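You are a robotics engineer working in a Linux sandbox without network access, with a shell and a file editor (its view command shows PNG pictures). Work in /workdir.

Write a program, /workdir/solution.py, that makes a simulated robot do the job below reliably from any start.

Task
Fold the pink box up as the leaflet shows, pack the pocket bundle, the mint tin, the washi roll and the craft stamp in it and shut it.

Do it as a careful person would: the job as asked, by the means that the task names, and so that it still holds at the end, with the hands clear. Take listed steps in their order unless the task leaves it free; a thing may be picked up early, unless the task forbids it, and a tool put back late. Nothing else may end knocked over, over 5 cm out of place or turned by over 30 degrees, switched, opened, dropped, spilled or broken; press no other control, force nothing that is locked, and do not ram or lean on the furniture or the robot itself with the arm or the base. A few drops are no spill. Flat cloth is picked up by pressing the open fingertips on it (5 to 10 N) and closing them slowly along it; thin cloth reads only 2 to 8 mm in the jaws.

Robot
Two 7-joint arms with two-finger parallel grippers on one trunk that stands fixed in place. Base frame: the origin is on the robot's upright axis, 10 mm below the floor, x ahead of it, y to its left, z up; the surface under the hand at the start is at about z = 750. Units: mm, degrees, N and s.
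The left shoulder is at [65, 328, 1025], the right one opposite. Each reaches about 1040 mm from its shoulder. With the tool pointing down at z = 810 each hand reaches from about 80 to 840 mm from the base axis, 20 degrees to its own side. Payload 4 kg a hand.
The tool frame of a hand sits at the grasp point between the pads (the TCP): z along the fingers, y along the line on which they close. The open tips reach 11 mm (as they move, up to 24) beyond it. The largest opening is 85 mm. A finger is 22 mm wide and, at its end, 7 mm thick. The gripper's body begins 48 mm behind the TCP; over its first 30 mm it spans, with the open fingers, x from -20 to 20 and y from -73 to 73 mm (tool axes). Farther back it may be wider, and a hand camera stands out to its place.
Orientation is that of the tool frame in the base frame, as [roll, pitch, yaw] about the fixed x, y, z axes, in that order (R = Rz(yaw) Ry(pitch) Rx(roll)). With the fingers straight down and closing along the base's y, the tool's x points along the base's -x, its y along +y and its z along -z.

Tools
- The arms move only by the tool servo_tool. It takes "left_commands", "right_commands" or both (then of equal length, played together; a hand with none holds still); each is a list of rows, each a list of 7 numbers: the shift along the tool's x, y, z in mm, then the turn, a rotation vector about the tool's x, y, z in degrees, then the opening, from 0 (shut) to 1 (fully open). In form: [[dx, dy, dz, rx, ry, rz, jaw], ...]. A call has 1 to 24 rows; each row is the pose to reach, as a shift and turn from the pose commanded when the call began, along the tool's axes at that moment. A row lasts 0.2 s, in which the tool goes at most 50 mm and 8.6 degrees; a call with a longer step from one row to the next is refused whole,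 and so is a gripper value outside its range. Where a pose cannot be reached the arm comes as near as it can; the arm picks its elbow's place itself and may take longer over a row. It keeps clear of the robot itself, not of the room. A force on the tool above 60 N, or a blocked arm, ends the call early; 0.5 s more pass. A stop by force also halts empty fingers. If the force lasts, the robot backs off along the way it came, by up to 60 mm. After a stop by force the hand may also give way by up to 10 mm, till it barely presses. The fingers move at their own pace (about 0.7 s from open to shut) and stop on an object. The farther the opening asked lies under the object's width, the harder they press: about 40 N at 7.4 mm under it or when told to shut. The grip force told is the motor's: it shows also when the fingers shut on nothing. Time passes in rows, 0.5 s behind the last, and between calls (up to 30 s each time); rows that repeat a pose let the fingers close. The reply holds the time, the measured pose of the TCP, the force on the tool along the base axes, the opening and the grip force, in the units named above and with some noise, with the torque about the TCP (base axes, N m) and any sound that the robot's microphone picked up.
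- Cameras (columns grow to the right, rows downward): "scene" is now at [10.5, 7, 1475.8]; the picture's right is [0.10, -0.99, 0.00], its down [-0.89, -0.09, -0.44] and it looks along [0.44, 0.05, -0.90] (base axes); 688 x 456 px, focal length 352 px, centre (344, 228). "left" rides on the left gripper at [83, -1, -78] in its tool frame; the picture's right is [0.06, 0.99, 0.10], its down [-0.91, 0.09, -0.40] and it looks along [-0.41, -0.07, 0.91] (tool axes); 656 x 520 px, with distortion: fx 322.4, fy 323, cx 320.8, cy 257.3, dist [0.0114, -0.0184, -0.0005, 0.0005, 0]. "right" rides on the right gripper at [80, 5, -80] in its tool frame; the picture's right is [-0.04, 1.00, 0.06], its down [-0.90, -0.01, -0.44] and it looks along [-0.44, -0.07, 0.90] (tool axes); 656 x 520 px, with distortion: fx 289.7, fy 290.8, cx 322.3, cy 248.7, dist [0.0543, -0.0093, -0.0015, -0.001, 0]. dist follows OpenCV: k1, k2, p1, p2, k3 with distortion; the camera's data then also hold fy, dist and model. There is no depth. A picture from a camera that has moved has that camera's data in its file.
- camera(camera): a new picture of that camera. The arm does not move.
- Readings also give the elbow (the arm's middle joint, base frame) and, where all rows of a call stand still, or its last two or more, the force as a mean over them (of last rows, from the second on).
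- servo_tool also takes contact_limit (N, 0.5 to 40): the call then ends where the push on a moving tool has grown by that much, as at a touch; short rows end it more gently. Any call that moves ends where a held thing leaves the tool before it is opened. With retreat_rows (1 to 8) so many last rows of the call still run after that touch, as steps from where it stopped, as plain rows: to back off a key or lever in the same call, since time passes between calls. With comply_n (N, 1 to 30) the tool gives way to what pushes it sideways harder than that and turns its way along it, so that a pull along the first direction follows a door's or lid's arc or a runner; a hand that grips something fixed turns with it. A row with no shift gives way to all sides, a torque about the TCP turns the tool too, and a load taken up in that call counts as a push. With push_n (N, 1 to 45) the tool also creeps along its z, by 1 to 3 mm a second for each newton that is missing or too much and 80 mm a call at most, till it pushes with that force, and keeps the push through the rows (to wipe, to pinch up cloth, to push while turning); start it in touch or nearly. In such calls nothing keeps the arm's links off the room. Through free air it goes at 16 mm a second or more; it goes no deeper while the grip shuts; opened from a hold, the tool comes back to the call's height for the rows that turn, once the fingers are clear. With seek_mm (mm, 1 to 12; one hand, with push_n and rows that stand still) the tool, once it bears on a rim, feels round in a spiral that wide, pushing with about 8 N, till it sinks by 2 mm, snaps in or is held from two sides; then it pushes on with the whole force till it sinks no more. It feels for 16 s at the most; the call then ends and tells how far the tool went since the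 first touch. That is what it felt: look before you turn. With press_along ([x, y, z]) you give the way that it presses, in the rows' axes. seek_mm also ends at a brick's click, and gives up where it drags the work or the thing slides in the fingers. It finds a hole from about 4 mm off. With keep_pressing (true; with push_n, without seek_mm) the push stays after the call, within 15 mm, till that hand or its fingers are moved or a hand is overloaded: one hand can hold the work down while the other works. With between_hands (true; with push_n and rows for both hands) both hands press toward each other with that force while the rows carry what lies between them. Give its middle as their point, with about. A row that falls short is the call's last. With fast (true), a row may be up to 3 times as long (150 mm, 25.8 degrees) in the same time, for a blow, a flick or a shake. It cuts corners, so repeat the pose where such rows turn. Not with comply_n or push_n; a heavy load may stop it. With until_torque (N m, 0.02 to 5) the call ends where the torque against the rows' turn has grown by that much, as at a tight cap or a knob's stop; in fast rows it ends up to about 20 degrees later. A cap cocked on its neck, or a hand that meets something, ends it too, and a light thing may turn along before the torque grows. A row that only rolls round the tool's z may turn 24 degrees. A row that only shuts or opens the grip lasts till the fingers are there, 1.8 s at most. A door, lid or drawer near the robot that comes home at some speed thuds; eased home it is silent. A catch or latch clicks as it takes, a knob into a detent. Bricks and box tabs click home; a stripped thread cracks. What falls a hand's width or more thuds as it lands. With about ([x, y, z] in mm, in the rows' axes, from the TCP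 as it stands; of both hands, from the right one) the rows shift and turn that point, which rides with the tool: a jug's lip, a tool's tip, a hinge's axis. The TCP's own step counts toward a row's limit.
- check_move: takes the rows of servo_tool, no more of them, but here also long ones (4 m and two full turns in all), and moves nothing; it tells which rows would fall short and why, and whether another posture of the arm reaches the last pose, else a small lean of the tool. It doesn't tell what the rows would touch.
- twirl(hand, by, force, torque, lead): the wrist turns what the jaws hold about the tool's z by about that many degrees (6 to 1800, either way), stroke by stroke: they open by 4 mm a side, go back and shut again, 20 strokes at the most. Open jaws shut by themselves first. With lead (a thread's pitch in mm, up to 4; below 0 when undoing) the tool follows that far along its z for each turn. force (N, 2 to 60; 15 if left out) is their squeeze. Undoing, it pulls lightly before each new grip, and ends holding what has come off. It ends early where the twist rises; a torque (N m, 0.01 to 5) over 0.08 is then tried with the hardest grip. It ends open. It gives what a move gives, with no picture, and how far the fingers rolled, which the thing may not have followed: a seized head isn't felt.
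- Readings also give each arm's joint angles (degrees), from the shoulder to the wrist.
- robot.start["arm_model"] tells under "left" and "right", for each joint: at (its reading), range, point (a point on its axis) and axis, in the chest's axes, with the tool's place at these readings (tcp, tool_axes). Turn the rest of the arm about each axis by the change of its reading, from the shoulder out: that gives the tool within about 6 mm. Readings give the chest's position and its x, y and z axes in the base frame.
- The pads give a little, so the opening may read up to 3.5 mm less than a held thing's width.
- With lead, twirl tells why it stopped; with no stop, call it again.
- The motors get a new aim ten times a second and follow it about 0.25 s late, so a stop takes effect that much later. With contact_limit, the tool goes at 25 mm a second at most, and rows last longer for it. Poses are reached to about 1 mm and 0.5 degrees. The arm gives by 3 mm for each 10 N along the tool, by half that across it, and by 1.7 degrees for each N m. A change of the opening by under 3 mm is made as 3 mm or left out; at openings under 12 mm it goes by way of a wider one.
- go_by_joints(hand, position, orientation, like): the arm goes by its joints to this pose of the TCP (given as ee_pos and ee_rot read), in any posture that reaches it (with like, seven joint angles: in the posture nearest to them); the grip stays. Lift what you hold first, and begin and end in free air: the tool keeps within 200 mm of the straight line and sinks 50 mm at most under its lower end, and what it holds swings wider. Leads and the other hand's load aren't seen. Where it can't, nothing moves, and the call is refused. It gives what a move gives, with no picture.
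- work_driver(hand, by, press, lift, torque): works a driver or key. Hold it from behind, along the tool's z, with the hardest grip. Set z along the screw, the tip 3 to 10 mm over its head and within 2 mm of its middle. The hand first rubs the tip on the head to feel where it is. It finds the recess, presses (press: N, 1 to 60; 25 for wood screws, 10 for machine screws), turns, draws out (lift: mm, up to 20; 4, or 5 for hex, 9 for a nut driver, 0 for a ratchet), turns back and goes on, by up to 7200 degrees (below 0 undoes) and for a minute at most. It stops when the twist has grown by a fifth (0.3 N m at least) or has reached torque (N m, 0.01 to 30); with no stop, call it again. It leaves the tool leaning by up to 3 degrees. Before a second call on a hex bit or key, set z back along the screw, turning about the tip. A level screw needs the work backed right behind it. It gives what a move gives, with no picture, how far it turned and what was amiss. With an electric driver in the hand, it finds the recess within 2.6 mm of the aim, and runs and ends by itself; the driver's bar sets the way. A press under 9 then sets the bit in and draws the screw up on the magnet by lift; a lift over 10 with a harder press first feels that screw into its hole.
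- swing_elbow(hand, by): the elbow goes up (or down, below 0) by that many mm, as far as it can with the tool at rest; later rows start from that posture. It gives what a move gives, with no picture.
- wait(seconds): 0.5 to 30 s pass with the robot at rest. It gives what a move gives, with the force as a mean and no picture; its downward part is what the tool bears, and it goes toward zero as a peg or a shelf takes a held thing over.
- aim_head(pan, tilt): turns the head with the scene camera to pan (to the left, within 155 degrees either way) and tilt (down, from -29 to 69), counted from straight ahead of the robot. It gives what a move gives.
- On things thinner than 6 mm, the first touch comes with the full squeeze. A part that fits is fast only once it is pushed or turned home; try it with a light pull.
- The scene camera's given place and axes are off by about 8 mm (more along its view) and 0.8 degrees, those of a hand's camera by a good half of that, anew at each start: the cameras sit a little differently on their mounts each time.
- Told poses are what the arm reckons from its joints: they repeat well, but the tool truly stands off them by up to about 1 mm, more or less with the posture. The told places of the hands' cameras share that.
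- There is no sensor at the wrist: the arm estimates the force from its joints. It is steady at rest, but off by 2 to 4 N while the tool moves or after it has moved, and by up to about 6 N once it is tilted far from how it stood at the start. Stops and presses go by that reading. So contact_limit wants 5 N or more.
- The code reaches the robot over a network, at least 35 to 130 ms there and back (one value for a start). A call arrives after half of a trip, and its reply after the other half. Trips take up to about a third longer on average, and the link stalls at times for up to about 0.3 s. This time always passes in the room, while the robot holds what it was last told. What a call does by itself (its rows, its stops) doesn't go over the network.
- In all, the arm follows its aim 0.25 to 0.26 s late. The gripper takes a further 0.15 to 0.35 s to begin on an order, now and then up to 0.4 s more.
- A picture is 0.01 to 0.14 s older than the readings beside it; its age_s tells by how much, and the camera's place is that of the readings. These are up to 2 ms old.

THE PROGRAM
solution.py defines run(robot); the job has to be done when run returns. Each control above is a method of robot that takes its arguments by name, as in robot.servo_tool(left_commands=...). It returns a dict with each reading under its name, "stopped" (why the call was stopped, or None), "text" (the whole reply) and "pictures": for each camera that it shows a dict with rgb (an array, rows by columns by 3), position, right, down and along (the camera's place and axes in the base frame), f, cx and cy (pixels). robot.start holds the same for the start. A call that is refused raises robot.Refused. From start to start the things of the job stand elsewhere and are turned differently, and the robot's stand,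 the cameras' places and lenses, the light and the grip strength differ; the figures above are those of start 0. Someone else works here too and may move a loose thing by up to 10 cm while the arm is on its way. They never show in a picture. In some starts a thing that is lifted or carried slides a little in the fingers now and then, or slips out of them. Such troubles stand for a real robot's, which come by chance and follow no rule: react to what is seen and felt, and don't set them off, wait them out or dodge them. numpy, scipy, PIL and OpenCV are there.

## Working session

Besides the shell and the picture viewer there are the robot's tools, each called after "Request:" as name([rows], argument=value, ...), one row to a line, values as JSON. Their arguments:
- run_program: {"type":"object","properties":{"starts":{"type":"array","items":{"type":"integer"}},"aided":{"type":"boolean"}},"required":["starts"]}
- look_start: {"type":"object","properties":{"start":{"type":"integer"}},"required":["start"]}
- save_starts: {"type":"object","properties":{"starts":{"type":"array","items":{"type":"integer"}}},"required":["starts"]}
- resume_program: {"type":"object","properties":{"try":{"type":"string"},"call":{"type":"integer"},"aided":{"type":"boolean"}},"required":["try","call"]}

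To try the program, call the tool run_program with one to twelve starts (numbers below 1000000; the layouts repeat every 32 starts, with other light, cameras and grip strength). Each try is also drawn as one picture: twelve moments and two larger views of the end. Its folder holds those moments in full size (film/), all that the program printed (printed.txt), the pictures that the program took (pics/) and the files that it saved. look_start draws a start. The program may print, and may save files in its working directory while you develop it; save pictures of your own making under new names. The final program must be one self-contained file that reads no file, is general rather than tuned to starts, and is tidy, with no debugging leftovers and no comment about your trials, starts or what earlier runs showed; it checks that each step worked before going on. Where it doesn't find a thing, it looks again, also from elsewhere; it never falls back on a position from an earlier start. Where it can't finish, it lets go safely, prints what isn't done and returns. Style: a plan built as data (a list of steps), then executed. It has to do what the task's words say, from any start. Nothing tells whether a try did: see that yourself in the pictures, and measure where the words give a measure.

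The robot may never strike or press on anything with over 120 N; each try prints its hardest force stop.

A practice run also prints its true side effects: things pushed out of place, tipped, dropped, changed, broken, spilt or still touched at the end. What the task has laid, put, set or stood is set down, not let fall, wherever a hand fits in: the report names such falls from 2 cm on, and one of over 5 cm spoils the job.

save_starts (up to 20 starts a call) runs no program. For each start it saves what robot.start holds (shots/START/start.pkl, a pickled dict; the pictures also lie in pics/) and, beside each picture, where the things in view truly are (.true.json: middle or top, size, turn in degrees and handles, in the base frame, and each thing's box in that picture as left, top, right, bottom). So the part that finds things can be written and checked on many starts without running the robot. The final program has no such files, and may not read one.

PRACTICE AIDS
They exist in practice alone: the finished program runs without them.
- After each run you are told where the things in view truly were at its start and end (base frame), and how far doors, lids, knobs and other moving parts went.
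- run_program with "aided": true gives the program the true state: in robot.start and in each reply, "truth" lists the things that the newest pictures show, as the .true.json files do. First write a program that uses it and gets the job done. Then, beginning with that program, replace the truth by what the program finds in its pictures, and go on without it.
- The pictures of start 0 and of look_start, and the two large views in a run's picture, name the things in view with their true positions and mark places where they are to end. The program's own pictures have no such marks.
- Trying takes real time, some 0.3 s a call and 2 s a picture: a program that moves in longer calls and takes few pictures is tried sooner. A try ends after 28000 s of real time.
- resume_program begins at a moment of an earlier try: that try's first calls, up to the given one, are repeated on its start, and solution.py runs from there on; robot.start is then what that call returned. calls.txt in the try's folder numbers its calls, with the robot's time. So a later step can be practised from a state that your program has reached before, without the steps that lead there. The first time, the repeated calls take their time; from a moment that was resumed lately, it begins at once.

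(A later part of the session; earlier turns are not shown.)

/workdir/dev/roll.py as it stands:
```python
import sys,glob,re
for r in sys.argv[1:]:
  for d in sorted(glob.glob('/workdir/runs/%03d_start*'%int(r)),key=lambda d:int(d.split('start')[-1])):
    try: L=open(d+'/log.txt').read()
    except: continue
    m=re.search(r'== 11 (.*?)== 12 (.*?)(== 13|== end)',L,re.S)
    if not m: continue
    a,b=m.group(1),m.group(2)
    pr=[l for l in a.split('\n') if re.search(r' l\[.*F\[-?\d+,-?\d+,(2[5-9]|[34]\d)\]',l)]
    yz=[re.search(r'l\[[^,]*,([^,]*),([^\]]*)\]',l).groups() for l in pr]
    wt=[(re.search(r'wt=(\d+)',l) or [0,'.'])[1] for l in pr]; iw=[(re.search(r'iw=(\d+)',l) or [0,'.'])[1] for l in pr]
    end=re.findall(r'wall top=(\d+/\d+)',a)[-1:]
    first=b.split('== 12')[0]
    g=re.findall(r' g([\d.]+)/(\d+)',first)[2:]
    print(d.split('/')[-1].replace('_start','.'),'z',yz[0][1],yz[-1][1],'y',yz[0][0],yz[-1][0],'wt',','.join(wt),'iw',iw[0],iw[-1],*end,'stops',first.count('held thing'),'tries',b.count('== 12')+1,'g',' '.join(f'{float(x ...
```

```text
truly, at the start (base frame, mm): pink box middle [439.0, -292.0, 738.0], turned -158.0 degrees; pocket bundle middle [461.0, 177.0, 746.0], turned -142.0 degrees; pink box inside top [439.0, -294.0, 740.0], turned -158.0 degrees; mint tin middle [571.0, 196.0, 747.0], turned 1.0 degrees; washi roll middle [552.0, 74.0, 746.0], turned -32.0 degrees; craft stamp middle [395.0, 41.0, 747.0], turned -97.0 degrees; pink box back wall middle [476.0, -386.0, 738.0], turned to -0.0 degrees (shut 90.0, open 0.0); pink box left side middle [537.0, -253.0, 738.0], turned to -0.0 degrees (shut 90.0, open 0.0); pink box right side middle [340.0, -332.0, 738.0], turned to -0.0 degrees (shut 90.0, open 0.0); pink box front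 wall middle [401.0, -198.0, 738.0], turned to -0.0 degrees (shut 90.0, open 0.0); pink box left back ear middle [574.0, -347.0, 738.0], turned to 0.0 degrees (shut 90.0, open 0.0); pink box right back ear middle [378.0, -425.0, 738.0], turned to 0.0 degrees (shut 90.0, open 0.0); pink box wall top middle [391.0, -172.0, 738.0], turned to -0.0 degrees (shut 90.0, open 0.0); pink box left front ear middle [499.0, -158.0, 738.0], turned to -0.0 degrees (shut 90.0, open 0.0); pink box right front ear middle [302.0, -236.0, 738.0], turned to -0.0 degrees (shut 90.0, open 0.0); pink box inner wall middle [381.0, -147.0, 738.0], turned to 0.0 degrees (shut 90.0, open 0.0)
truly, at the end (base frame, mm): pink box middle [438.0, -131.0, 738.0], turned 176.0 degrees; pink box inside top [438.0, -133.0, 740.0], turned 176.0 degrees; pink box wall top middle [443.0, -58.0, 787.0], turned to 89.0 degrees (shut 90.0, open 0.0); pink box front wall middle [444.0, -55.0, 763.0], turned to 89.4 degrees (shut 90.0, open 0.0); pink box inner wall middle [443.0, -62.0, 763.0], turned to 90.2 degrees (shut 90.0, open 0.0); pink box lid flap middle [443.0, -66.0, 766.0], turned to 86.7 degrees (shut 90.0, open 0.0); pink box back wall middle [432.0, -209.0, 763.0], turned to 87.5 degrees (shut 90.0, open 0.0); pink box left back ear middle [486.0, -209.0, 763.0], turned to 89.5 degrees (shut 90.0, open 0.0); pink box lid middle [437.0, -138.0, 787.0], turned to 93.0 degrees (shut 90.0, open 0.0); pink box right lid wing middle [362.0, -129.0, 768.0], turned to 94.6 degrees (shut 90.0, open 0.0); pink box right side middle [356.0, -125.0, 763.0], turned to 89.7 degrees (shut 90.0, open 0.0); pink box left lid wing middle [514.0, -141.0, 768.0], turned to 89.9 degrees (shut 90.0, open 0.0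); pink box left side middle [519.0, -138.0, 763.0], turned to 89.7 degrees (shut 90.0, open 0.0); leaflet middle [791.0, -256.0, 870.0], turned -99.0 degrees
truly, parts that move: pink box back wall turns from 90 (shut) to 0 (open) degrees: -0 at the start, -0.1 to 90.5 on the way, 87.5 at the end; pink box left side turns from 90 (shut) to 0 (open) degrees: -0 at the start, -0 to 144.3 on the way, 89.7 at the end; pink box right side turns from 90 (shut) to 0 (open) degrees: -0 at the start, -0 to 144 on the way, 89.7 at the end; pink box front wall turns from 90 (shut) to 0 (open) degrees: -0 at the start, -0.1 to 92.3 on the way, 89.4 at the end; pink box left back ear turns from 90 (shut) to 0 (open) degrees: 0 at the start, -22.8 to 158.8 on the way, 89.5 at the end; pink box right back ear turns from 90 (shut) to 0 (open) degrees: 0 at the start, -21.9 to 159.4 on the way, 89.4 at the end; pink box wall top turns from 90 (shut) to 0 (open) degrees: -0 at the start, -0 to 94.2 on the way, 89 at the end; pink box left front ear turns from 90 (shut) to 0 (open) degrees: -0 at the start, -22.8 to 157.7 on the way, 89.6 at the end

start 135: the program ran to its end; ended at 862 s after 432 calls; force stops 0; side effects: none; picture: runs/071_start135/film.png
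truly, at the start (base frame, mm): pink box middle [679.0, -244.0, 735.0], turned 152.0 degrees; pocket bundle middle [659.0, 268.0, 743.0], turned -162.0 degrees; pink box inside top [678.0, -245.0, 736.0], turned 152.0 degrees; mint tin middle [761.0, 241.0, 743.0], turned 39.0 degrees; washi roll middle [645.0, 106.0, 743.0], turned -40.0 degrees; craft stamp middle [759.0, 142.0, 743.0], turned 66.0 degrees; pink box right side middle [586.0, -193.0, 735.0], turned to -0.0 degrees (shut 90.0, open 0.0); pink box right back ear middle [538.0, -282.0, 735.0], turned to 0.0 degrees (shut 90.0, open 0.0); pink box right front ear middle [635.0, -103.0, 735.0], turned to -0.0 degrees (shut 90.0, open 0.0); pink box right lid wing middle [499.0, -374.0, 735.0], turned to 0.0 degrees (shut 90.0, open 0.0); pink box back wall middle [631.0, -333.0, 735.0], turned to -0.0 degrees (shut 90.0, open 0.0); pink box front wall middle [727.0, -155.0, 735.0], turned to -0.0 degrees (shut 90.0, open 0.0); pink box wall top middle [741.0, -130.0, 735.0], turned to -0.0 degrees (shut 90.0, open 0.0); pink box lid middle [585.0, -417.0, 735.0], turned to 0.0 degrees (shut 90.0, open 0.0)
truly, at the end (base frame, mm): pink box middle [619.0, -56.0, 735.0], turned 172.0 degrees; pink box inside top [619.0, -57.0, 736.0], turned 172.0 degrees; pink box wall top middle [629.0, 17.0, 784.0], turned to 91.0 degrees (shut 90.0, open 0.0); pink box front wall middle [629.0, 20.0, 759.0], turned to 89.4 degrees (shut 90.0, open 0.0); pink box back wall middle [608.0, -133.0, 759.0], turned to 87.4 degrees (shut 90.0, open 0.0); pink box lid flap middle [628.0, 9.0, 765.0], turned to 87.4 degrees (shut 90.0, open 0.0); pink box inner wall middle [628.0, 13.0, 760.0], turned to 88.2 degrees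 (shut 90.0, open 0.0); pink box left back ear middle [663.0, -136.0, 759.0], turned to 89.4 degrees (shut 90.0, open 0.0); pink box lid middle [618.0, -63.0, 784.0], turned to 92.2 degrees (shut 90.0, open 0.0); pink box right lid wing middle [542.0, -49.0, 766.0], turned to 90.4 degrees (shut 90.0, open 0.0); pink box right side middle [538.0, -45.0, 759.0], turned to 89.7 degrees (shut 90.0, open 0.0); pink box left lid wing middle [692.0, -70.0, 766.0], turned to 97.6 degrees (shut 90.0, open 0.0); pink box left side middle [700.0, -67.0, 759.0], turned to 89.7 degrees (shut 90.0, open 0.0); leaflet middle [977.0, -160.0, 866.0], turned -113.0 degrees
truly, parts that move: pink box right side turns from 90 (shut) to 0 (open) degrees: -0 at the start, -0 to 144.4 on the way, 89.7 at the end; pink box right back ear turns from 90 (shut) to 0 (open) degrees: 0 at the start, -23.1 to 159.4 on the way, 89.5 at the end; pink box right front ear turns from 90 (shut) to 0 (open) degrees: -0 at the start, -23.1 to 160.8 on the way, 89.6 at the end; pink box right lid wing turns from 90 (shut) to 0 (open) degrees: 0 at the start, 0 to 164 on the way, 90.4 at the end; pink box back wall turns from 90 (shut) to 0 (open) degrees: -0 at the start, -0.1 to 90.6 on the way, 87.4 at the end; pink box front wall turns from 90 (shut) to 0 (open) degrees: -0 at the start, -0.1 to 92.1 on the way, 89.4 at the end; pink box wall top turns from 90 (shut) to 0 (open) degrees: -0 at the start, -0.1 to 94.2 on the way, 91 at the end; pink box lid turns from 90 (shut) to 0 (open) degrees: 0 at the start, -0.7 to 92.2 on the way, 92.2 at the end

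start 136: the program ran to its end; ended at 796 s after 431 calls; force stops 0; side effects: none; picture: runs/071_start136/film.png
truly, at the start (base frame, mm): pink box middle [447.0, -147.0, 734.0], turned 173.0 degrees; pocket bundle middle [380.0, 325.0, 742.0], turned -9.0 degrees; pink box inside top [447.0, -149.0, 736.0], turned 173.0 degrees; mint tin middle [473.0, 203.0, 744.0], turned 18.0 degrees; washi roll middle [471.0, 306.0, 741.0], turned 22.0 degrees; craft stamp middle [357.0, 208.0, 743.0], turned 112.0 degrees; pink box right front ear middle [354.0, -33.0, 734.0], turned to -0.0 degrees (shut 90.0, open 0.0); pink box front wall middle [459.0, -47.0, 734.0], turned to -0.0 degrees (shut 90.0, open 0.0); pink box right side middle [342.0, -135.0, 734.0], turned to -0.0 degrees (shut 90.0, open 0.0); pink box wall top middle [462.0, -19.0, 734.0], turned to -0.0 degrees (shut 90.0, open 0.0); pink box inner wall middle [465.0, 8.0, 734.0], turned to 0.0 degrees (shut 90.0, open 0.0); pink box right back ear middle [330.0, -235.0, 734.0], turned to 0.0 degrees (shut 90.0, open 0.0); pink box left front ear middle [564.0, -58.0, 734.0], turned to -0.0 degrees (shut 90.0, open 0.0); pink box back wall middle [436.0, -248.0, 734.0], turned to -0.0 degrees (shut 90.0, open 0.0); pink box left side middle [553.0, -159.0, 734.0], turned to -0.0 degrees (shut 90.0, open 0.0); pink box left back ear middle [541.0, -260.0, 734.0], turned to 0.0 degrees (shut 90.0, open 0.0)
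truly, at the end (base frame, mm): pink box middle [398.0, 25.0, 734.0], turned -180.0 degrees; pink box inside top [398.0, 23.0, 736.0], turned -180.0 degrees; pink box wall top middle [398.0, 98.0, 784.0], turned to 90.5 degrees (shut 90.0, open 0.0); pink box front wall middle [398.0, 101.0, 759.0], turned to 89.4 degrees (shut 90.0, open 0.0); pink box lid flap middle [398.0, 90.0, 763.0], turned to 86.8 degrees (shut 90.0, open 0.0); pink box back wall middle [399.0, -53.0, 759.0], turned to 87.4 degrees (shut 90.0, open 0.0); pink box inner wall middle [398.0, 94.0, 759.0], turned to 88.7 degrees (shut 90.0, open 0.0); pink box left back ear middle [453.0, -49.0, 759.0], turned to 89.4 degrees (shut 90.0, open 0.0); pink box lid middle [398.0, 17.0, 783.0], turned to 92.9 degrees (shut 90.0, open 0.0); pink box right lid wing middle [323.0, 20.0, 764.0], turned to 94.2 degrees (shut 90.0, open 0.0); pink box right side middle [317.0, 24.0, 759.0], turned to 89.7 degrees (shut 90.0, open 0.0); pink box left lid wing middle [475.0, 21.0, 764.0], turned to 89.9 degrees (shut 90.0, open 0.0); pink box left side middle [480.0, 25.0, 759.0], turned to 89.7 degrees (shut 90.0, open 0.0); leaflet middle [730.0, -136.0, 866.0], turned -96.0 degrees
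truly, parts that move: pink box right front ear turns from 90 (shut) to 0 (open) degrees: -0 at the start, -21.6 to 159.8 on the way, 89.6 at the end; pink box front wall turns from 90 (shut) to 0 (open) degrees: -0 at the start, -0.1 to 93.1 on the way, 89.4 at the end; pink box right side turns from 90 (shut) to 0 (open) degrees: -0 at the start, -0 to 143.9 on the way, 89.7 at the end; pink box wall top turns from 90 (shut) to 0 (open) degrees: -0 at the start, -0.1 to 94 on the way, 90.5 at the end; pink box inner wall turns from 90 (shut) to 0 (open) degrees: 0 at the start, 0 to 122.6 on the way, 88.7 at the end; pink box right back ear turns from 90 (shut) to 0 (open) degrees: 0 at the start, -21.6 to 160.2 on the way, 89.4 at the end; pink box left front ear turns from 90 (shut) to 0 (open) degrees: -0 at the start, -23 to 157.7 on the way, 89.6 at the end; pink box back wall turns from 90 (shut) to 0 (open) degrees: -0 at the start, -0.1 to 90.5 on the way, 87.4 at the end

start 138: the program ran to its end; ended at 872 s after 439 calls; force stops 0; side effects: none; picture: runs/071_start138/film.png
truly, at the start (base frame, mm): pink box middle [427.0, -374.0, 739.0], turned 145.0 degrees; pocket bundle middle [474.0, 161.0, 747.0], turned 111.0 degrees; pink box inside top [426.0, -376.0, 740.0], turned 145.0 degrees; mint tin middle [378.0, 113.0, 747.0], turned -22.0 degrees; washi roll middle [382.0, 7.0, 747.0], turned 20.0 degrees; craft stamp middle [474.0, 54.0, 747.0], turned -89.0 degrees; pink box left front ear middle [572.0, -352.0, 739.0], turned to -0.0 degrees (shut 90.0, open 0.0); pink box left side middle [514.0, -436.0, 739.0], turned to -0.0 degrees (shut 90.0, open 0.0); pink box front wall middle [485.0, -292.0, 739.0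], turned to -0.0 degrees (shut 90.0, open 0.0); pink box wall top middle [501.0, -269.0, 739.0], turned to -0.0 degrees (shut 90.0, open 0.0); pink box inner wall middle [517.0, -246.0, 739.0], turned to -0.0 degrees (shut 90.0, open 0.0); pink box left back ear middle [455.0, -518.0, 739.0], turned to 0.0 degrees (shut 90.0, open 0.0); leaflet middle [755.0, -181.0, 870.0], turned -81.0 degrees; pink box back wall middle [368.0, -457.0, 739.0], turned to -0.0 degrees (shut 90.0, open 0.0); pink box right front ear middle [399.0, -230.0, 739.0], turned to -0.0 degrees (shut 90.0, open 0.0); pink box right side middle [340.0, -313.0, 739.0], turned to 0.0 degrees (shut 90.0, open 0.0)
truly, at the end (base frame, mm): pink box middle [442.0, -144.0, 739.0], turned -175.0 degrees; pink box inside top [443.0, -145.0, 740.0], turned -175.0 degrees; pink box wall top middle [437.0, -70.0, 788.0], turned to 91.0 degrees (shut 90.0, open 0.0); pink box front wall middle [436.0, -67.0, 763.0], turned to 89.4 degrees (shut 90.0, open 0.0); pink box lid flap middle [437.0, -79.0, 768.0], turned to 87.2 degrees (shut 90.0, open 0.0); pink box inner wall middle [437.0, -74.0, 763.0], turned to 88.1 degrees (shut 90.0, open 0.0); pink box back wall middle [449.0, -221.0, 763.0], turned to 87.4 degrees (shut 90.0, open 0.0); pink box left back ear middle [502.0, -213.0, 763.0], turned to 89.5 degrees (shut 90.0, open 0.0); pink box lid middle [443.0, -151.0, 788.0], turned to 92.4 degrees (shut 90.0, open 0.0); pink box right lid wing middle [368.0, -153.0, 769.0], turned to 96.8 degrees (shut 90.0, open 0.0); pink box right side middle [361.0, -150.0, 763.0], turned to 89.7 degrees (shut 90.0, open 0.0); pink box left lid wing middle [520.0, -141.0, 769.0], turned to 89.9 degrees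 (shut 90.0, open 0.0); pink box left side middle [524.0, -137.0, 763.0], turned to 89.7 degrees (shut 90.0, open 0.0); leaflet middle [755.0, -181.0, 870.0], turned -81.0 degrees
truly, parts that move: pink box left front ear turns from 90 (shut) to 0 (open) degrees: -0 at the start, -20.1 to 158.7 on the way, 89.6 at the end; pink box left side turns from 90 (shut) to 0 (open) degrees: -0 at the start, -0 to 143.4 on the way, 89.7 at the end; pink box front wall turns from 90 (shut) to 0 (open) degrees: -0 at the start, -0.1 to 93.4 on the way, 89.4 at the end; pink box wall top turns from 90 (shut) to 0 (open) degrees: -0 at the start, -0.2 to 94.3 on the way, 91 at the end; pink box inner wall turns from 90 (shut) to 0 (open) degrees: -0 at the start, -0 to 122.2 on the way, 88.1 at the end; pink box left back ear turns from 90 (shut) to 0 (open) degrees: 0 at the start, -20.1 to 158.9 on the way, 89.5 at the end; pink box back wall turns from 90 (shut) to 0 (open) degrees: -0 at the start, -0.1 to 90.5 on the way, 87.4 at the end; pink box right front ear turns from 90 (shut) to 0 (open) degrees: -0 at the start, -22.7 to 159.5 on the way, 89.6 at the end

start 143: the program ran to its end; ended at 833 s after 441 calls; force stops 0; side effects: none; picture: runs/071_start143/film.png
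truly, at the start (base frame, mm): pink box middle [402.0, -129.0, 733.0], turned -159.0 degrees; pocket bundle middle [386.0, 137.0, 740.0], turned -85.0 degrees; pink box inside top [402.0, -131.0, 735.0], turned -159.0 degrees; mint tin middle [379.0, 240.0, 742.0], turned 20.0 degrees; washi roll middle [456.0, 228.0, 742.0], turned -48.0 degrees; craft stamp middle [459.0, 99.0, 742.0], turned -10.0 degrees; pink box left back ear middle [537.0, -184.0, 733.0], turned to 0.0 degrees (shut 90.0, open 0.0); pink box left side middle [501.0, -90.0, 733.0], turned to -0.0 degrees (shut 90.0, open 0.0); pink box back wall middle [439.0, -223.0, 733.0], turned to -0.0 degrees (shut 90.0, open 0.0); pink box left lid wing middle [564.0, -281.0, 733.0], turned to 0.0 degrees (shut 90.0, open 0.0); pink box lid middle [474.0, -313.0, 733.0], turned to 0.0 degrees (shut 90.0, open 0.0); pink box left front ear middle [463.0, 5.0, 733.0], turned to -0.0 degrees (shut 90.0, open 0.0); pink box front wall middle [365.0, -35.0, 733.0], turned to -0.0 degrees (shut 90.0, open 0.0); pink box right back ear middle [340.0, -262.0, 733.0], turned to 0.0 degrees (shut 90.0, open 0.0); leaflet middle [802.0, -96.0, 865.0], turned -79.0 degrees; pink box right side middle [303.0, -168.0, 733.0], turned to -0.0 degrees (shut 90.0, open 0.0)
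truly, at the end (base frame, mm): pink box inside top [458.0, -54.0, 735.0], turned -177.0 degrees; pink box wall top middle [454.0, 22.0, 782.0], turned to 90.6 degrees (shut 90.0, open 0.0); pink box front wall middle [454.0, 25.0, 758.0], turned to 89.4 degrees (shut 90.0, open 0.0); pink box lid flap middle [454.0, 13.0, 763.0], turned to 87.3 degrees (shut 90.0, open 0.0); pink box inner wall middle [454.0, 18.0, 758.0], turned to 88.6 degrees (shut 90.0, open 0.0); pink box back wall middle [461.0, -130.0, 758.0], turned to 87.4 degrees (shut 90.0, open 0.0); pink box lid middle [458.0, -59.0, 783.0], turned to 92.3 degrees (shut 90.0, open 0.0); pink box right lid wing middle [381.0, -60.0, 764.0], turned to 90.1 degrees (shut 90.0, open 0.0); pink box right side middle [376.0, -56.0, 758.0], turned to 89.7 degrees (shut 90.0, open 0.0); pink box left side middle [539.0, -48.0, 758.0], turned to 89.7 degrees (shut 90.0, open 0.0); leaflet middle [802.0, -96.0, 865.0], turned -79.0 degrees
truly, parts that move: pink box left back ear turns from 90 (shut) to 0 (open) degrees: 0 at the start, -19.5 to 159.6 on the way, 89.4 at the end; pink box left side turns from 90 (shut) to 0 (open) degrees: -0 at the start, -0 to 143.1 on the way, 89.7 at the end; pink box back wall turns from 90 (shut) to 0 (open) degrees: -0 at the start, -0.1 to 90.5 on the way, 87.4 at the end; pink box left lid wing turns from 90 (shut) to 0 (open) degrees: 0 at the start, 0 to 168.2 on the way, 96.8 at the end; pink box lid turns from 90 (shut) to 0 (open) degrees: 0 at the start, -0.3 to 92.5 on the way, 92.3 at the end; pink box left front ear turns from 90 (shut) to 0 (open) degrees: -0 at the start, -19.6 to 156.1 on the way, 89.6 at the end; pink box front wall turns from 90 (shut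) to 0 (open) degrees: -0 at the start, -0.1 to 91.5 on the way, 89.4 at the end; pink box right back ear turns from 90 (shut) to 0 (open) degrees: 0 at the start, -21.4 to 158.8 on the way, 89.5 at the end

start 144: the program ran to its end; ended at 853 s after 447 calls; force stops 0; side effects: none; picture: runs/071_start144/film.png
truly, at the start (base frame, mm): pink box middle [483.0, -19.0, 746.0], turned 166.0 degrees; pocket bundle middle [404.0, 243.0, 754.0], turned -57.0 degrees; pink box inside top [482.0, -21.0, 748.0], turned 166.0 degrees; mint tin middle [392.0, 358.0, 754.0], turned -21.0 degrees; washi roll middle [533.0, 253.0, 754.0], turned 44.0 degrees; craft stamp middle [527.0, 352.0, 755.0], turned 89.0 degrees; pink box right side middle [380.0, 6.0, 746.0], turned to -0.0 degrees (shut 90.0, open 0.0); pink box right front ear middle [404.0, 105.0, 746.0], turned to -0.0 degrees (shut 90.0, open 0.0); pink box right back ear middle [356.0, -92.0, 746.0], turned to 0.0 degrees (shut 90.0, open 0.0); pink box front wall middle [507.0, 79.0, 746.0], turned to -0.0 degrees (shut 90.0, open 0.0); pink box wall top middle [514.0, 106.0, 746.0], turned to -0.0 degrees (shut 90.0, open 0.0); pink box back wall middle [458.0, -118.0, 746.0], turned to -0.0 degrees (shut 90.0, open 0.0); pink box inner wall middle [520.0, 133.0, 746.0], turned to 0.0 degrees (shut 90.0, open 0.0); pink box left side middle [586.0, -45.0, 746.0], turned to -0.0 degrees (shut 90.0, open 0.0); pink box right lid wing middle [342.0, -191.0, 746.0], turned to 0.0 degrees (shut 90.0, open 0.0); pink box left front ear middle [610.0, 55.0, 746.0], turned to -0.0 degrees (shut 90.0, open 0.0)
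truly, at the end (base frame, mm): pink box inside top [437.0, 19.0, 748.0], turned -175.0 degrees; pink box wall top middle [430.0, 94.0, 795.0], turned to 90.5 degrees (shut 90.0, open 0.0); pink box front wall middle [430.0, 98.0, 771.0], turned to 89.4 degrees (shut 90.0, open 0.0); pink box lid flap middle [431.0, 86.0, 776.0], turned to 87.4 degrees (shut 90.0, open 0.0); pink box inner wall middle [430.0, 91.0, 771.0], turned to 88.6 degrees (shut 90.0, open 0.0); pink box back wall middle [444.0, -56.0, 771.0], turned to 87.4 degrees (shut 90.0, open 0.0); pink box left back ear middle [498.0, -47.0, 771.0], turned to 89.6 degrees (shut 90.0, open 0.0); pink box lid middle [437.0, 14.0, 796.0], turned to 92.2 degrees (shut 90.0, open 0.0); pink box right lid wing middle [362.0, 10.0, 777.0], turned to 95.9 degrees (shut 90.0, open 0.0); pink box right side middle [356.0, 13.0, 771.0], turned to 89.7 degrees (shut 90.0, open 0.0); pink box left lid wing middle [514.0, 24.0, 777.0], turned to 89.9 degrees (shut 90.0, open 0.0); pink box left side middle [518.0, 29.0, 771.0], turned to 89.7 degrees (shut 90.0, open 0.0); leaflet middle [802.0, -138.0, 877.0], turned -100.0 degrees
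truly, parts that move: pink box right side turns from 90 (shut) to 0 (open) degrees: -0 at the start, -0 to 144 on the way, 89.7 at the end; pink box right front ear turns from 90 (shut) to 0 (open) degrees: -0 at the start, -22.1 to 159.3 on the way, 89.6 at the end; pink box right back ear turns from 90 (shut) to 0 (open) degrees: 0 at the start, -22.1 to 158.3 on the way, 89.4 at the end; pink box front wall turns from 90 (shut) to 0 (open) degrees: -0 at the start, -0.1 to 92.3 on the way, 89.4 at the end; pink box wall top turns from 90 (shut) to 0 (open) degrees: -0 at the start, -0.1 to 94 on the way, 90.5 at the end; pink box back wall turns from 90 (shut) to 0 (open) degrees: -0 at the start, -0.1 to 90.5 on the way, 87.4 at the end; pink box inner wall turns from 90 (shut) to 0 (open) degrees: 0 at the start, 0 to 124.9 on the way, 88.6 at the end; pink box left side turns from 90 (shut) to 0 (open) degrees: -0 at the start, -0 to 144 on the way, 89.7 at the end

start 145: the program ran to its end; ended at 859 s after 436 calls; force stops 0; side effects: none; picture: runs/071_start145/film.png
truly, at the start (base frame, mm): pink box middle [408.0, -230.0, 751.0], turned 175.0 degrees; pocket bundle middle [402.0, 109.0, 759.0], turned -77.0 degrees; pink box inside top [408.0, -232.0, 753.0], turned 175.0 degrees; mint tin middle [328.0, 252.0, 760.0], turned -2.0 degrees; washi roll middle [431.0, 258.0, 759.0], turned -14.0 degrees; craft stamp middle [493.0, 162.0, 760.0], turned -105.0 degrees; pink box front wall middle [417.0, -129.0, 751.0], turned to -0.0 degrees (shut 90.0, open 0.0); pink box wall top middle [419.0, -101.0, 751.0], turned to -0.0 degrees (shut 90.0, open 0.0); pink box inner wall middle [421.0, -74.0, 751.0], turned to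 0.0 degrees (shut 90.0, open 0.0); pink box left front ear middle [523.0, -137.0, 751.0], turned to -0.0 degrees (shut 90.0, open 0.0); pink box left side middle [514.0, -239.0, 751.0], turned to -0.0 degrees (shut 90.0, open 0.0); pink box right front ear middle [311.0, -119.0, 751.0], turned to -0.0 degrees (shut 90.0, open 0.0); pink box right side middle [302.0, -221.0, 751.0], turned to -0.0 degrees (shut 90.0, open 0.0); leaflet middle [707.0, -197.0, 883.0], turned -88.0 degrees; pink box back wall middle [400.0, -331.0, 751.0], turned to -0.0 degrees (shut 90.0, open 0.0); pink box left back ear middle [505.0, -339.0, 751.0], turned to 0.0 degrees (shut 90.0, open 0.0)
truly, at the end (base frame, mm): pink box middle [377.0, -33.0, 751.0], turned -175.0 degrees; pink box inside top [377.0, -35.0, 753.0], turned -175.0 degrees; pink box wall top middle [370.0, 40.0, 800.0], turned to 90.7 degrees (shut 90.0, open 0.0); pink box front wall middle [370.0, 43.0, 776.0], turned to 89.4 degrees (shut 90.0, open 0.0); pink box lid flap middle [371.0, 32.0, 781.0], turned to 87.2 degrees (shut 90.0, open 0.0); pink box back wall middle [383.0, -111.0, 776.0], turned to 87.4 degrees (shut 90.0, open 0.0); pink box inner wall middle [371.0, 36.0, 776.0], turned to 88.5 degrees (shut 90.0, open 0.0); pink box left back ear middle [437.0, -102.0, 776.0], turned to 89.5 degrees (shut 90.0, open 0.0); pink box lid middle [377.0, -41.0, 800.0], turned to 92.5 degrees (shut 90.0, open 0.0); pink box right lid wing middle [302.0, -44.0, 782.0], turned to 95.9 degrees (shut 90.0, open 0.0); pink box right side middle [295.0, -40.0, 776.0], turned to 89.7 degrees (shut 90.0, open 0.0); pink box left lid wing middle [454.0, -31.0, 782.0], turned to 89.7 degrees (shut 90.0, open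 0.0); pink box left side middle [458.0, -27.0, 776.0], turned to 89.7 degrees (shut 90.0, open 0.0); leaflet middle [707.0, -197.0, 883.0], turned -88.0 degrees
truly, parts that move: pink box front wall turns from 90 (shut) to 0 (open) degrees: -0 at the start, -0.1 to 92.9 on the way, 89.4 at the end; pink box wall top turns from 90 (shut) to 0 (open) degrees: -0 at the start, -0.1 to 94 on the way, 90.7 at the end; pink box inner wall turns from 90 (shut) to 0 (open) degrees: 0 at the start, 0 to 121.9 on the way, 88.5 at the end; pink box left front ear turns from 90 (shut) to 0 (open) degrees: -0 at the start, -22.4 to 158.6 on the way, 89.6 at the end; pink box left side turns from 90 (shut) to 0 (open) degrees: -0 at the start, -0 to 144.2 on the way, 89.7 at the end; pink box right front ear turns from 90 (shut) to 0 (open) degrees: -0 at the start, -21.7 to 157.4 on the way, 89.7 at the end; pink box right side turns from 90 (shut) to 0 (open) degrees: -0 at the start, -0 to 143.9 on the way, 89.7 at the end; pink box back wall turns from 90 (shut) to 0 (open) degrees: -0 at the start, -0.1 to 90.5 on the way, 87.4 at the end

start 146: the program ran to its end; ended at 844 s after 451 calls; force stops 0; side effects: none; picture: runs/071_start146/film.png
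truly, at the start (base frame, mm): pink box middle [416.0, -175.0, 748.0], turned 136.0 degrees; pocket bundle middle [453.0, 220.0, 756.0], turned 31.0 degrees; pink box inside top [414.0, -177.0, 749.0], turned 136.0 degrees; mint tin middle [403.0, 104.0, 757.0], turned -10.0 degrees; washi roll middle [539.0, 145.0, 756.0], turned 4.0 degrees; craft stamp middle [533.0, 240.0, 756.0], turned 89.0 degrees; pink box left back ear middle [421.0, -322.0, 748.0], turned to 0.0 degrees (shut 90.0, open 0.0); pink box left side middle [492.0, -250.0, 748.0], turned to -0.0 degrees (shut 90.0, open 0.0); leaflet middle [698.0, -199.0, 879.0], turned -95.0 degrees; pink box left lid wing middle [344.0, -386.0, 748.0], turned to 0.0 degrees (shut 90.0, open 0.0); pink box left front ear middle [563.0, -176.0, 748.0], turned to -0.0 degrees (shut 90.0, open 0.0); pink box back wall middle [345.0, -248.0, 748.0], turned to -0.0 degrees (shut 90.0, open 0.0); pink box lid middle [278.0, -316.0, 748.0], turned to -0.0 degrees (shut 90.0, open 0.0); pink box front wall middle [486.0, -103.0, 748.0], turned to -0.0 degrees (shut 90.0, open 0.0); pink box wall top middle [506.0, -83.0, 748.0], turned to -0.0 degrees (shut 90.0, open 0.0); pink box inner wall middle [525.0, -63.0, 748.0], turned to 0.0 degrees (shut 90.0, open 0.0)
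truly, at the end (base frame, mm): pink box middle [398.0, -50.0, 748.0], turned 174.0 degrees; pink box inside top [397.0, -52.0, 749.0], turned 174.0 degrees; pink box wall top middle [406.0, 23.0, 797.0], turned to 90.5 degrees (shut 90.0, open 0.0); pink box front wall middle [406.0, 26.0, 772.0], turned to 89.4 degrees (shut 90.0, open 0.0); pink box lid flap middle [405.0, 15.0, 777.0], turned to 87.3 degrees (shut 90.0, open 0.0); pink box inner wall middle [405.0, 19.0, 772.0], turned to 88.7 degrees (shut 90.0, open 0.0); pink box back wall middle [389.0, -127.0, 772.0], turned to 87.4 degrees (shut 90.0, open 0.0); pink box left back ear middle [443.0, -129.0, 772.0], turned to 89.5 degrees (shut 90.0, open 0.0); pink box lid middle [397.0, -57.0, 797.0], turned to 92.3 degrees (shut 90.0, open 0.0); pink box right lid wing middle [322.0, -45.0, 778.0], turned to 94.8 degrees (shut 90.0, open 0.0); pink box right side middle [316.0, -41.0, 772.0], turned to 89.7 degrees (shut 90.0, open 0.0); pink box left lid wing middle [474.0, -62.0, 778.0], turned to 90.1 degrees (shut 90.0, open 0.0); pink box left side middle [479.0, -59.0, 772.0], turned to 89.7 degrees (shut 90.0, open 0.0); leaflet middle [698.0, -199.0, 879.0], turned -95.0 degrees
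truly, parts that move: pink box left back ear turns from 90 (shut) to 0 (open) degrees: 0 at the start, -25.3 to 159.8 on the way, 89.5 at the end; pink box left side turns from 90 (shut) to 0 (open) degrees: -0 at the start, -0 to 145.3 on the way, 89.7 at the end; pink box left lid wing turns from 90 (shut) to 0 (open) degrees: 0 at the start, 0 to 165 on the way, 90.1 at the end; pink box left front ear turns from 90 (shut) to 0 (open) degrees: -0 at the start, -25.4 to 163.7 on the way, 89.6 at the end; pink box back wall turns from 90 (shut) to 0 (open) degrees: -0 at the start, -0.1 to 90.6 on the way, 87.4 at the end; pink box lid turns from 90 (shut) to 0 (open) degrees: -0 at the start, -0.2 to 92.3 on the way, 92.3 at the end; pink box front wall turns from 90 (shut) to 0 (open) degrees: -0 at the start, -0.1 to 93.2 on the way, 89.4 at the end; pink box wall top turns from 90 (shut) to 0 (open) degrees: -0 at the start, -0.1 to 93.9 on the way, 90.5 at the end

start 147: the program ran to its end; ended at 1329 s after 621 calls; force stops 0; side effects: none; picture: runs/071_start147/film.png
truly, at the start (base frame, mm): pink box middle [527.0, -198.0, 740.0], turned -172.0 degrees; pocket bundle middle [489.0, 51.0, 748.0], turned -89.0 degrees; pink box inside top [527.0, -199.0, 742.0], turned -172.0 degrees; mint tin middle [459.0, 198.0, 748.0], turned -20.0 degrees; washi roll middle [556.0, 186.0, 748.0], turned 3.0 degrees; craft stamp middle [557.0, 79.0, 749.0], turned -87.0 degrees; pink box right side middle [422.0, -212.0, 740.0], turned to -0.0 degrees (shut 90.0, open 0.0); pink box right front ear middle [408.0, -111.0, 740.0], turned to -0.0 degrees (shut 90.0, open 0.0); pink box front wall middle [513.0, -97.0, 740.0], turned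 to -0.0 degrees (shut 90.0, open 0.0); pink box right back ear middle [436.0, -312.0, 740.0], turned to 0.0 degrees (shut 90.0, open 0.0); pink box wall top middle [509.0, -70.0, 740.0], turned to -0.0 degrees (shut 90.0, open 0.0); pink box inner wall middle [505.0, -43.0, 740.0], turned to 0.0 degrees (shut 90.0, open 0.0); pink box back wall middle [541.0, -298.0, 740.0], turned to -0.0 degrees (shut 90.0, open 0.0); pink box left side middle [632.0, -183.0, 740.0], turned to -0.0 degrees (shut 90.0, open 0.0); pink box left front ear middle [618.0, -81.0, 740.0], turned to -0.0 degrees (shut 90.0, open 0.0); pink box right lid wing middle [460.0, -409.0, 740.0], turned to 0.0 degrees (shut 90.0, open 0.0)
truly, at the end (base frame, mm): pink box middle [456.0, -94.0, 740.0], turned 178.0 degrees; pink box inside top [456.0, -95.0, 742.0], turned 178.0 degrees; pink box wall top middle [458.0, -20.0, 789.0], turned to 90.9 degrees (shut 90.0, open 0.0); pink box front wall middle [459.0, -17.0, 765.0], turned to 89.4 degrees (shut 90.0, open 0.0); pink box lid flap middle [458.0, -28.0, 770.0], turned to 87.3 degrees (shut 90.0, open 0.0); pink box inner wall middle [458.0, -24.0, 765.0], turned to 88.3 degrees (shut 90.0, open 0.0); pink box back wall middle [453.0, -171.0, 765.0], turned to 87.4 degrees (shut 90.0, open 0.0); pink box lid middle [455.0, -101.0, 790.0], turned to 92.4 degrees (shut 90.0, open 0.0); pink box right lid wing middle [379.0, -95.0, 771.0], turned to 90.6 degrees (shut 90.0, open 0.0); pink box right side middle [374.0, -91.0, 765.0], turned to 89.7 degrees (shut 90.0, open 0.0); pink box left lid wing middle [530.0, -100.0, 771.0], turned to 97.0 degrees (shut 90.0, open 0.0); pink box left side middle [537.0, -97.0, 765.0], turned to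 89.7 degrees (shut 90.0, open 0.0); leaflet middle [849.0, -276.0, 872.0], turned -102.0 degrees
truly, parts that move: pink box right side turns from 90 (shut) to 0 (open) degrees: -0 at the start, -0 to 143 on the way, 89.7 at the end; pink box right front ear turns from 90 (shut) to 0 (open) degrees: -0 at the start, -19.1 to 161.4 on the way, 89.6 at the end; pink box front wall turns from 90 (shut) to 0 (open) degrees: -0 at the start, -0.1 to 92.7 on the way, 89.4 at the end; pink box right back ear turns from 90 (shut) to 0 (open) degrees: 0 at the start, -19.1 to 157.8 on the way, 89.8 at the end; pink box wall top turns from 90 (shut) to 0 (open) degrees: -0 at the start, -0.1 to 94.1 on the way, 90.9 at the end; pink box inner wall turns from 90 (shut) to 0 (open) degrees: 0 at the start, 0 to 124.5 on the way, 88.3 at the end; pink box back wall turns from 90 (shut) to 0 (open) degrees: -0 at the start, -0.1 to 90.5 on the way, 87.4 at the end; pink box left side turns from 90 (shut) to 0 (open) degrees: -0 at the start, -0 to 143.9 on the way, 89.7 at the end
```

```bash
cd /workdir && dev/L -f 71; python3 dev/roll.py 71
```

```text
--- 071_start130
12:   #186 NOTE stopped in row 4 (left hand): the held thing left the tool; 
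12:   #188 NOTE stopped in row 4 (left hand): the held thing left the tool; 
12:   #191 NOTE stopped in row 4 (left hand): the held thing left the tool; 
12:   #192 NOTE stopped in row 1 (left hand): the held thing left the tool; 
12:   #196 NOTE stopped in row 4 (left hand): the held thing left the tool; 
20:   grip cost 2 w47 gap67 pitch0 fits1 [-50,144,7] y [0.96,-0.27,0.00]
21:   grip cost 0 w53 gap73 pitch0 fits1 [124,204,7] y [0.61,-0.79,0.00]
22:   grip cost 0 w40 gap60 pitch0 fits1 [-42,250,7] y [1.00,-0.04,0.00]
23:   grip cost 1 w30 gap50 pitch0 fits1 [119,300,7] y [0.81,-0.59,0.00]
23:   #399 NOTE stopped in row 7 (left hand): the held thing left the tool; 
23: pack the craft stamp: a move was stopped (stopped in row 7 (left hand): the held thing left the tool; the commanded pose is now the measured one)
23: 3D #414 stamp s63 [111,283,10] tilt0/0 e[-1,2,-1] 33s
23:   grip cost 1 w27 gap47 pitch0 fits1 [111,283,7] y [0.79,-0.61,0.00]
24:   lid print 0.92 0.92 (12, 12)
--- 071_start132
12:   #193 NOTE stopped in row 4 (left hand): the held thing left the tool; 
12:   #201 NOTE stopped in row 1 (left hand): the held thing left the tool; 
20:   grip cost 1 w44 gap64 pitch0 fits1 [1,344,7] y [-0.46,-0.89,0.00]
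21:   grip cost 0 w46 gap66 pitch0 fits1 [99,260,7] y [0.60,-0.80,0.00]
22:   grip cost 0 w44 gap64 pitch0 fits1 [114,159,7] y [1.00,-0.06,0.00]
23:   grip cost 4 w30 gap50 pitch0 fits1 [-53,171,7] y [-0.46,-0.89,0.00]
24:   lid print 0.9 0.9 (12, 12)
--- 071_start133
12:   #192 NOTE stopped in row 4 (left hand): the held thing left the tool; 
12:   #193 NOTE stopped in row 1 (left hand): the held thing left the tool; 
12:   #196 NOTE stopped in row 4 (left hand): the held thing left the tool; 
12:   #197 NOTE stopped in row 1 (left hand): the held thing left the tool; 
20:   grip cost 2 w46 gap66 pitch0 fits1 [-33,272,7] y [0.77,-0.64,0.00]
21:   grip cost 0 w48 gap68 pitch0 fits1 [85,165,7] y [0.56,-0.83,0.00]
22:   grip cost 0 w44 gap64 pitch0 fits1 [119,275,7] y [1.00,0.07,0.00]
23:   grip cost 0 w27 gap47 pitch0 fits1 [-3,153,7] y [1.00,-0.07,0.00]
24:   lid print 0.94 0.94 (12, 12)
--- 071_start134
12:   #198 NOTE stopped in row 4 (left hand): the held thing left the tool; 
20:   grip cost 2 w42 gap62 pitch0 fits1 [-9,311,7] y [0.72,-0.70,0.00]
21:   grip cost 0 w49 gap70 pitch0 fits1 [100,342,7] y [0.58,-0.81,0.00]
22:   grip cost 0 w46 gap66 pitch0 fits1 [93,219,7] y [1.00,-0.07,0.00]
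23: 3D #432 stamp none
23: 3D #442 stamp none
23: 3D #452 stamp none
23: 3D #462 stamp s55 [-54,170,9] tilt0/0 e[4,-0,-1] 17s
23:   grip cost 0 w26 gap46 pitch0 fits1 [-54,170,7] y [1.00,-0.01,0.00]
24:   lid print 0.98 0.98 (12, 12)
--- 071_start135
12:   #192 NOTE stopped in row 4 (left hand): the held thing left the tool; 
20:   grip cost 1 w44 gap64 pitch0 fits1 [-7,328,7] y [0.47,-0.88,0.00]
21:   grip cost 4 w51 gap71 pitch8 fits1 [98,315,7] y [0.61,-0.79,0.00]
22:   grip cost 0 w42 gap62 pitch0 fits1 [2,165,7] y [1.00,-0.04,0.00]
23:   grip cost 11 w28 gap48 pitch0 fits1 [110,216,10] y [0.94,-0.31,0.17]
24:   lid print 0.94 0.94 (12, 12)
--- 071_start136
12:   #187 NOTE stopped in row 4 (left hand): the held thing left the tool; 
12:   #191 NOTE stopped in row 4 (left hand): the held thing left the tool; 
20:   grip cost 0 w44 gap64 pitch0 fits1 [-22,303,7] y [-0.14,-0.99,0.00]
21:   grip cost 0 w46 gap66 pitch0 fits1 [72,181,7] y [0.64,-0.77,0.00]
22:   grip cost 0 w46 gap66 pitch0 fits1 [72,284,7] y [1.00,-0.00,0.00]
23:   grip cost 5 w27 gap47 pitch0 fits1 [-44,186,7] y [-0.93,-0.37,0.00]
24:   lid print 0.95 0.95 (12, 12)
--- 071_start138
12:   #197 NOTE stopped in row 4 (left hand): the held thing left the tool; 
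12:   #202 NOTE stopped in row 4 (left hand): the held thing left the tool; 
20:   grip cost 2 w44 gap64 pitch0 fits1 [51,305,7] y [-0.95,-0.30,0.00]
21:   grip cost 0 w51 gap71 pitch0 fits1 [-47,264,7] y [0.58,-0.82,0.00]
22:   grip cost 0 w42 gap62 pitch0 fits1 [-52,158,7] y [1.00,-0.08,0.00]
23:   grip cost 0 w27 gap47 pitch0 fits1 [44,206,7] y [1.00,-0.04,0.00]
24:   lid print 0.9 0.9 (12, 12)
--- 071_start143
20:   grip cost 3 w46 gap66 pitch0 fits1 [-68,195,7] y [-1.00,-0.07,0.00]
21:   grip cost 0 w51 gap71 pitch0 fits1 [-69,298,7] y [0.61,-0.79,0.00]
21: not there: 358
21: 3D #370 tin s80 [-31,328,10] tilt0/0 e[-1,-1,-1] 32s
21:   grip cost 2 w49 gap67 pitch0 fits1 [-31,328,7] y [-0.15,-0.99,0.00]
22:   grip cost 0 w46 gap66 pitch0 fits1 [6,283,7] y [1.00,-0.04,0.00]
23:   grip cost 3 w30 gap50 pitch0 fits1 [4,155,7] y [-0.25,-0.97,0.00]
24:   lid print 0.93 0.93 (12, 12)
--- 071_start144
12:   #191 NOTE stopped in row 4 (left hand): the held thing left the tool; 
20:   grip cost 2 w46 gap66 pitch0 fits1 [-15,228,7] y [-0.88,-0.48,0.00]
21:   grip cost 0 w49 gap70 pitch0 fits1 [-15,343,7] y [0.57,-0.82,0.00]
22:   grip cost 0 w42 gap62 pitch0 fits1 [116,225,7] y [1.00,0.08,0.00]
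22: 3D #392 roll s65 [45,176,9] tilt0/0 e[-1,-0,-1] 21s
22:   grip cost 0 w42 gap62 pitch0 fits1 [45,176,6] y [1.00,-0.02,0.00]
23:   grip cost 0 w30 gap50 pitch0 fits1 [120,323,7] y [0.99,-0.13,0.00]
24:   lid print 0.53 0.53 (12, 12)
--- 071_start145
12:   #193 NOTE stopped in row 4 (left hand): the held thing left the tool; 
12:   #198 NOTE stopped in row 4 (left hand): the held thing left the tool; 
12:   #201 NOTE stopped in row 4 (left hand): the held thing left the tool; 
20:   grip cost 3 w46 gap66 pitch0 fits1 [36,143,7] y [-0.99,-0.17,0.00]
21:   grip cost 0 w51 gap71 pitch0 fits1 [-26,290,7] y [0.58,-0.82,0.00]
22:   grip cost 0 w42 gap62 pitch0 fits1 [77,288,7] y [1.00,-0.08,0.00]
23:   grip cost 1 w27 gap47 pitch0 fits1 [130,189,7] y [0.93,-0.38,0.00]
24:   lid print 0.98 0.98 (12, 12)
--- 071_start146
12:   #212 NOTE stopped in row 4 (left hand): the held thing left the tool; 
12:   #216 NOTE stopped in row 1 (left hand): the held thing left the tool; 
20:   grip cost 1 w44 gap64 pitch0 fits1 [17,277,7] y [0.63,-0.77,0.00]
21:   grip cost 0 w51 gap71 pitch0 fits1 [-16,156,7] y [0.60,-0.80,0.00]
22:   grip cost 0 w44 gap64 pitch0 fits1 [115,213,7] y [1.00,-0.06,0.00]
23:   grip cost 0 w27 gap47 pitch0 fits1 [99,306,7] y [1.00,0.08,0.00]
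24:   lid print 0.79 0.79 (12, 12)
--- 071_start147
12:   #187 NOTE stopped in row 4 (left hand): the held thing left the tool; 
12:   #191 NOTE stopped in row 4 (left hand): the held thing left the tool; 
12:   #193 NOTE stopped in row 4 (left hand): the held thing left the tool; 
20:   grip cost 3 w47 gap67 pitch0 fits1 [24,148,7] y [-1.00,-0.08,0.00]
20:   #349 NOTE stopped in row 17 (left hand): the held thing left the tool; 
20: pack the pocket bundle: a move was stopped (stopped in row 17 (left hand): the held thing left the tool; the commanded pose is now the measured on
20: 3D #362 bundle s47 [14,44,31] tilt74/90 e[1,7,3] 15s
20:   grip cost 42 w63 gap80 pitch0 fits0 [12,34,29] y [0.98,-0.20,-0.07]
20: 3D #384 bundle s43 [-79,184,10] tilt0/127 e[2,18,-15] 37s
20:   grip cost 0 w47 gap67 pitch0 fits1 [-79,184,7] y [-0.07,-1.00,0.00]
20: 3D #405 bundle s89 [30,19,13] tilt0/180 e[-0,0,-0] 15s
21:   grip cost 0 w46 gap66 pitch0 fits1 [-10,291,7] y [0.67,-0.74,0.00]
22:   grip cost 0 w44 gap64 pitch0 fits1 [87,284,7] y [1.00,0.04,0.00]
23:   grip cost 0 w28 gap48 pitch0 fits1 [94,178,7] y [1.00,0.07,0.00]
23:   #444 NOTE stopped in row 13 (left hand): the held thing left the tool; 
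23: pack the craft stamp: a move was stopped (stopped in row 13 (left hand): the held thing left the tool; the commanded pose is now the measured one)
23: 3D #457 stamp none
23: 3D #483 stamp s33 [-25,97,14] tilt90/90 e[-1,-0,-1] 17s
23:   grip cost 34 w50 gap66 pitch-8 fits0 [-25,97,12] y [0.99,-0.11,0.00]
23: 3D #505 stamp s51 [40,162,17] tilt51/53 e[-1,-1,0] 15s
23:   grip cost 30 w50 gap70 pitch0 fits0 [40,162,15] y [1.00,0.00,0.00]
23: 3D #526 stamp s50 [40,159,17] tilt50/53 e[-0,-1,0] 17s
23:   grip cost 31 w50 gap70 pitch0 fits0 [40,159,15] y [1.00,0.01,0.01]
23: 3D #547 stamp s52 [41,160,18] tilt51/53 e[0,-1,1] 17s
23:   grip cost 31 w50 gap70 pitch0 fits0 [41,160,15] y [1.00,0.00,0.02]
23: 3D #568 stamp s51 [39,161,17] tilt52/53 e[-1,-1,-0] 17s
23:   grip cost 30 w49 gap69 pitch0 fits0 [39,161,14] y [1.00,0.02,0.00]
23:   grip cost 3 w27 gap47 pitch0 fits1 [39,174,7] y [0.04,-1.00,0.00]
24:   lid print 0.93 0.93 (12, 12)
071.130 z 58.0 56.2 y 66.5 63.9 wt 18,28,33,38,41,44 iw 69 44 35/21 stops 5 tries 1 g 40 40 36 36 34 28
071.132 z 58.2 56.3 y 66.2 64.1 wt 27,34,38,42,47,52 iw 60 36 32/25 stops 2 tries 1 g 39 36 36 34 29 25
071.133 z 58.0 56.4 y 67.0 65.0 wt 20,28,33,38,40,43 iw 68 45 37/21 stops 4 tries 1 g 38 36 33 28 24 21
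071.134 z 57.5 56.3 y 67.4 64.9 wt 22,28,32,36,39,42 iw 67 47 34/20 stops 1 tries 1 g 40 36 34 30 25 21
071.135 z 58.2 57.0 y 67.2 64.7 wt 16,22,25,29,32,35 iw 73 54 28/16 stops 2 tries 1 g 38 37 34 30 26 19
071.136 z 57.6 56.3 y 66.4 64.6 wt 26,33,35,38,41,44 iw 62 44 36/21 stops 3 tries 1 g 40 37 36 36 28 24
071.138 z 57.3 55.1 y 66.3 64.3 wt 24,33,38,43,48,53 iw 64 34 34/25 stops 2 tries 1 g 38 36 35 29 29 25
071.143 z 57.6 56.7 y 68.0 66.2 wt 17,22,25,29,31,. iw 73 . 28/14 stops 0 tries 1 g 40 37 34 31 27 20
071.144 z 57.3 56.5 y 66.3 65.0 wt 28,32,35,38,40,. iw 61 . 27/20 stops 1 tries 1 g 39 35 34 29 26 18
071.145 z 57.0 55.5 y 65.8 64.1 wt 30,36,39,42,46,49 iw 58 39 37/24 stops 3 tries 1 g 39 36 36 32 28 24
071.146 z 57.4 55.7 y 65.7 63.4 wt 24,31,35,38,42,47 iw 65 40 37/22 stops 2 tries 1 g 39 36 33 29 25 22
071.147 z 58.1 57.0 y 67.5 65.7 wt 20,26,31,33,36,38 iw 68 50 36/18 stops 3 tries 1 g 39 37 36 34 29 25
```

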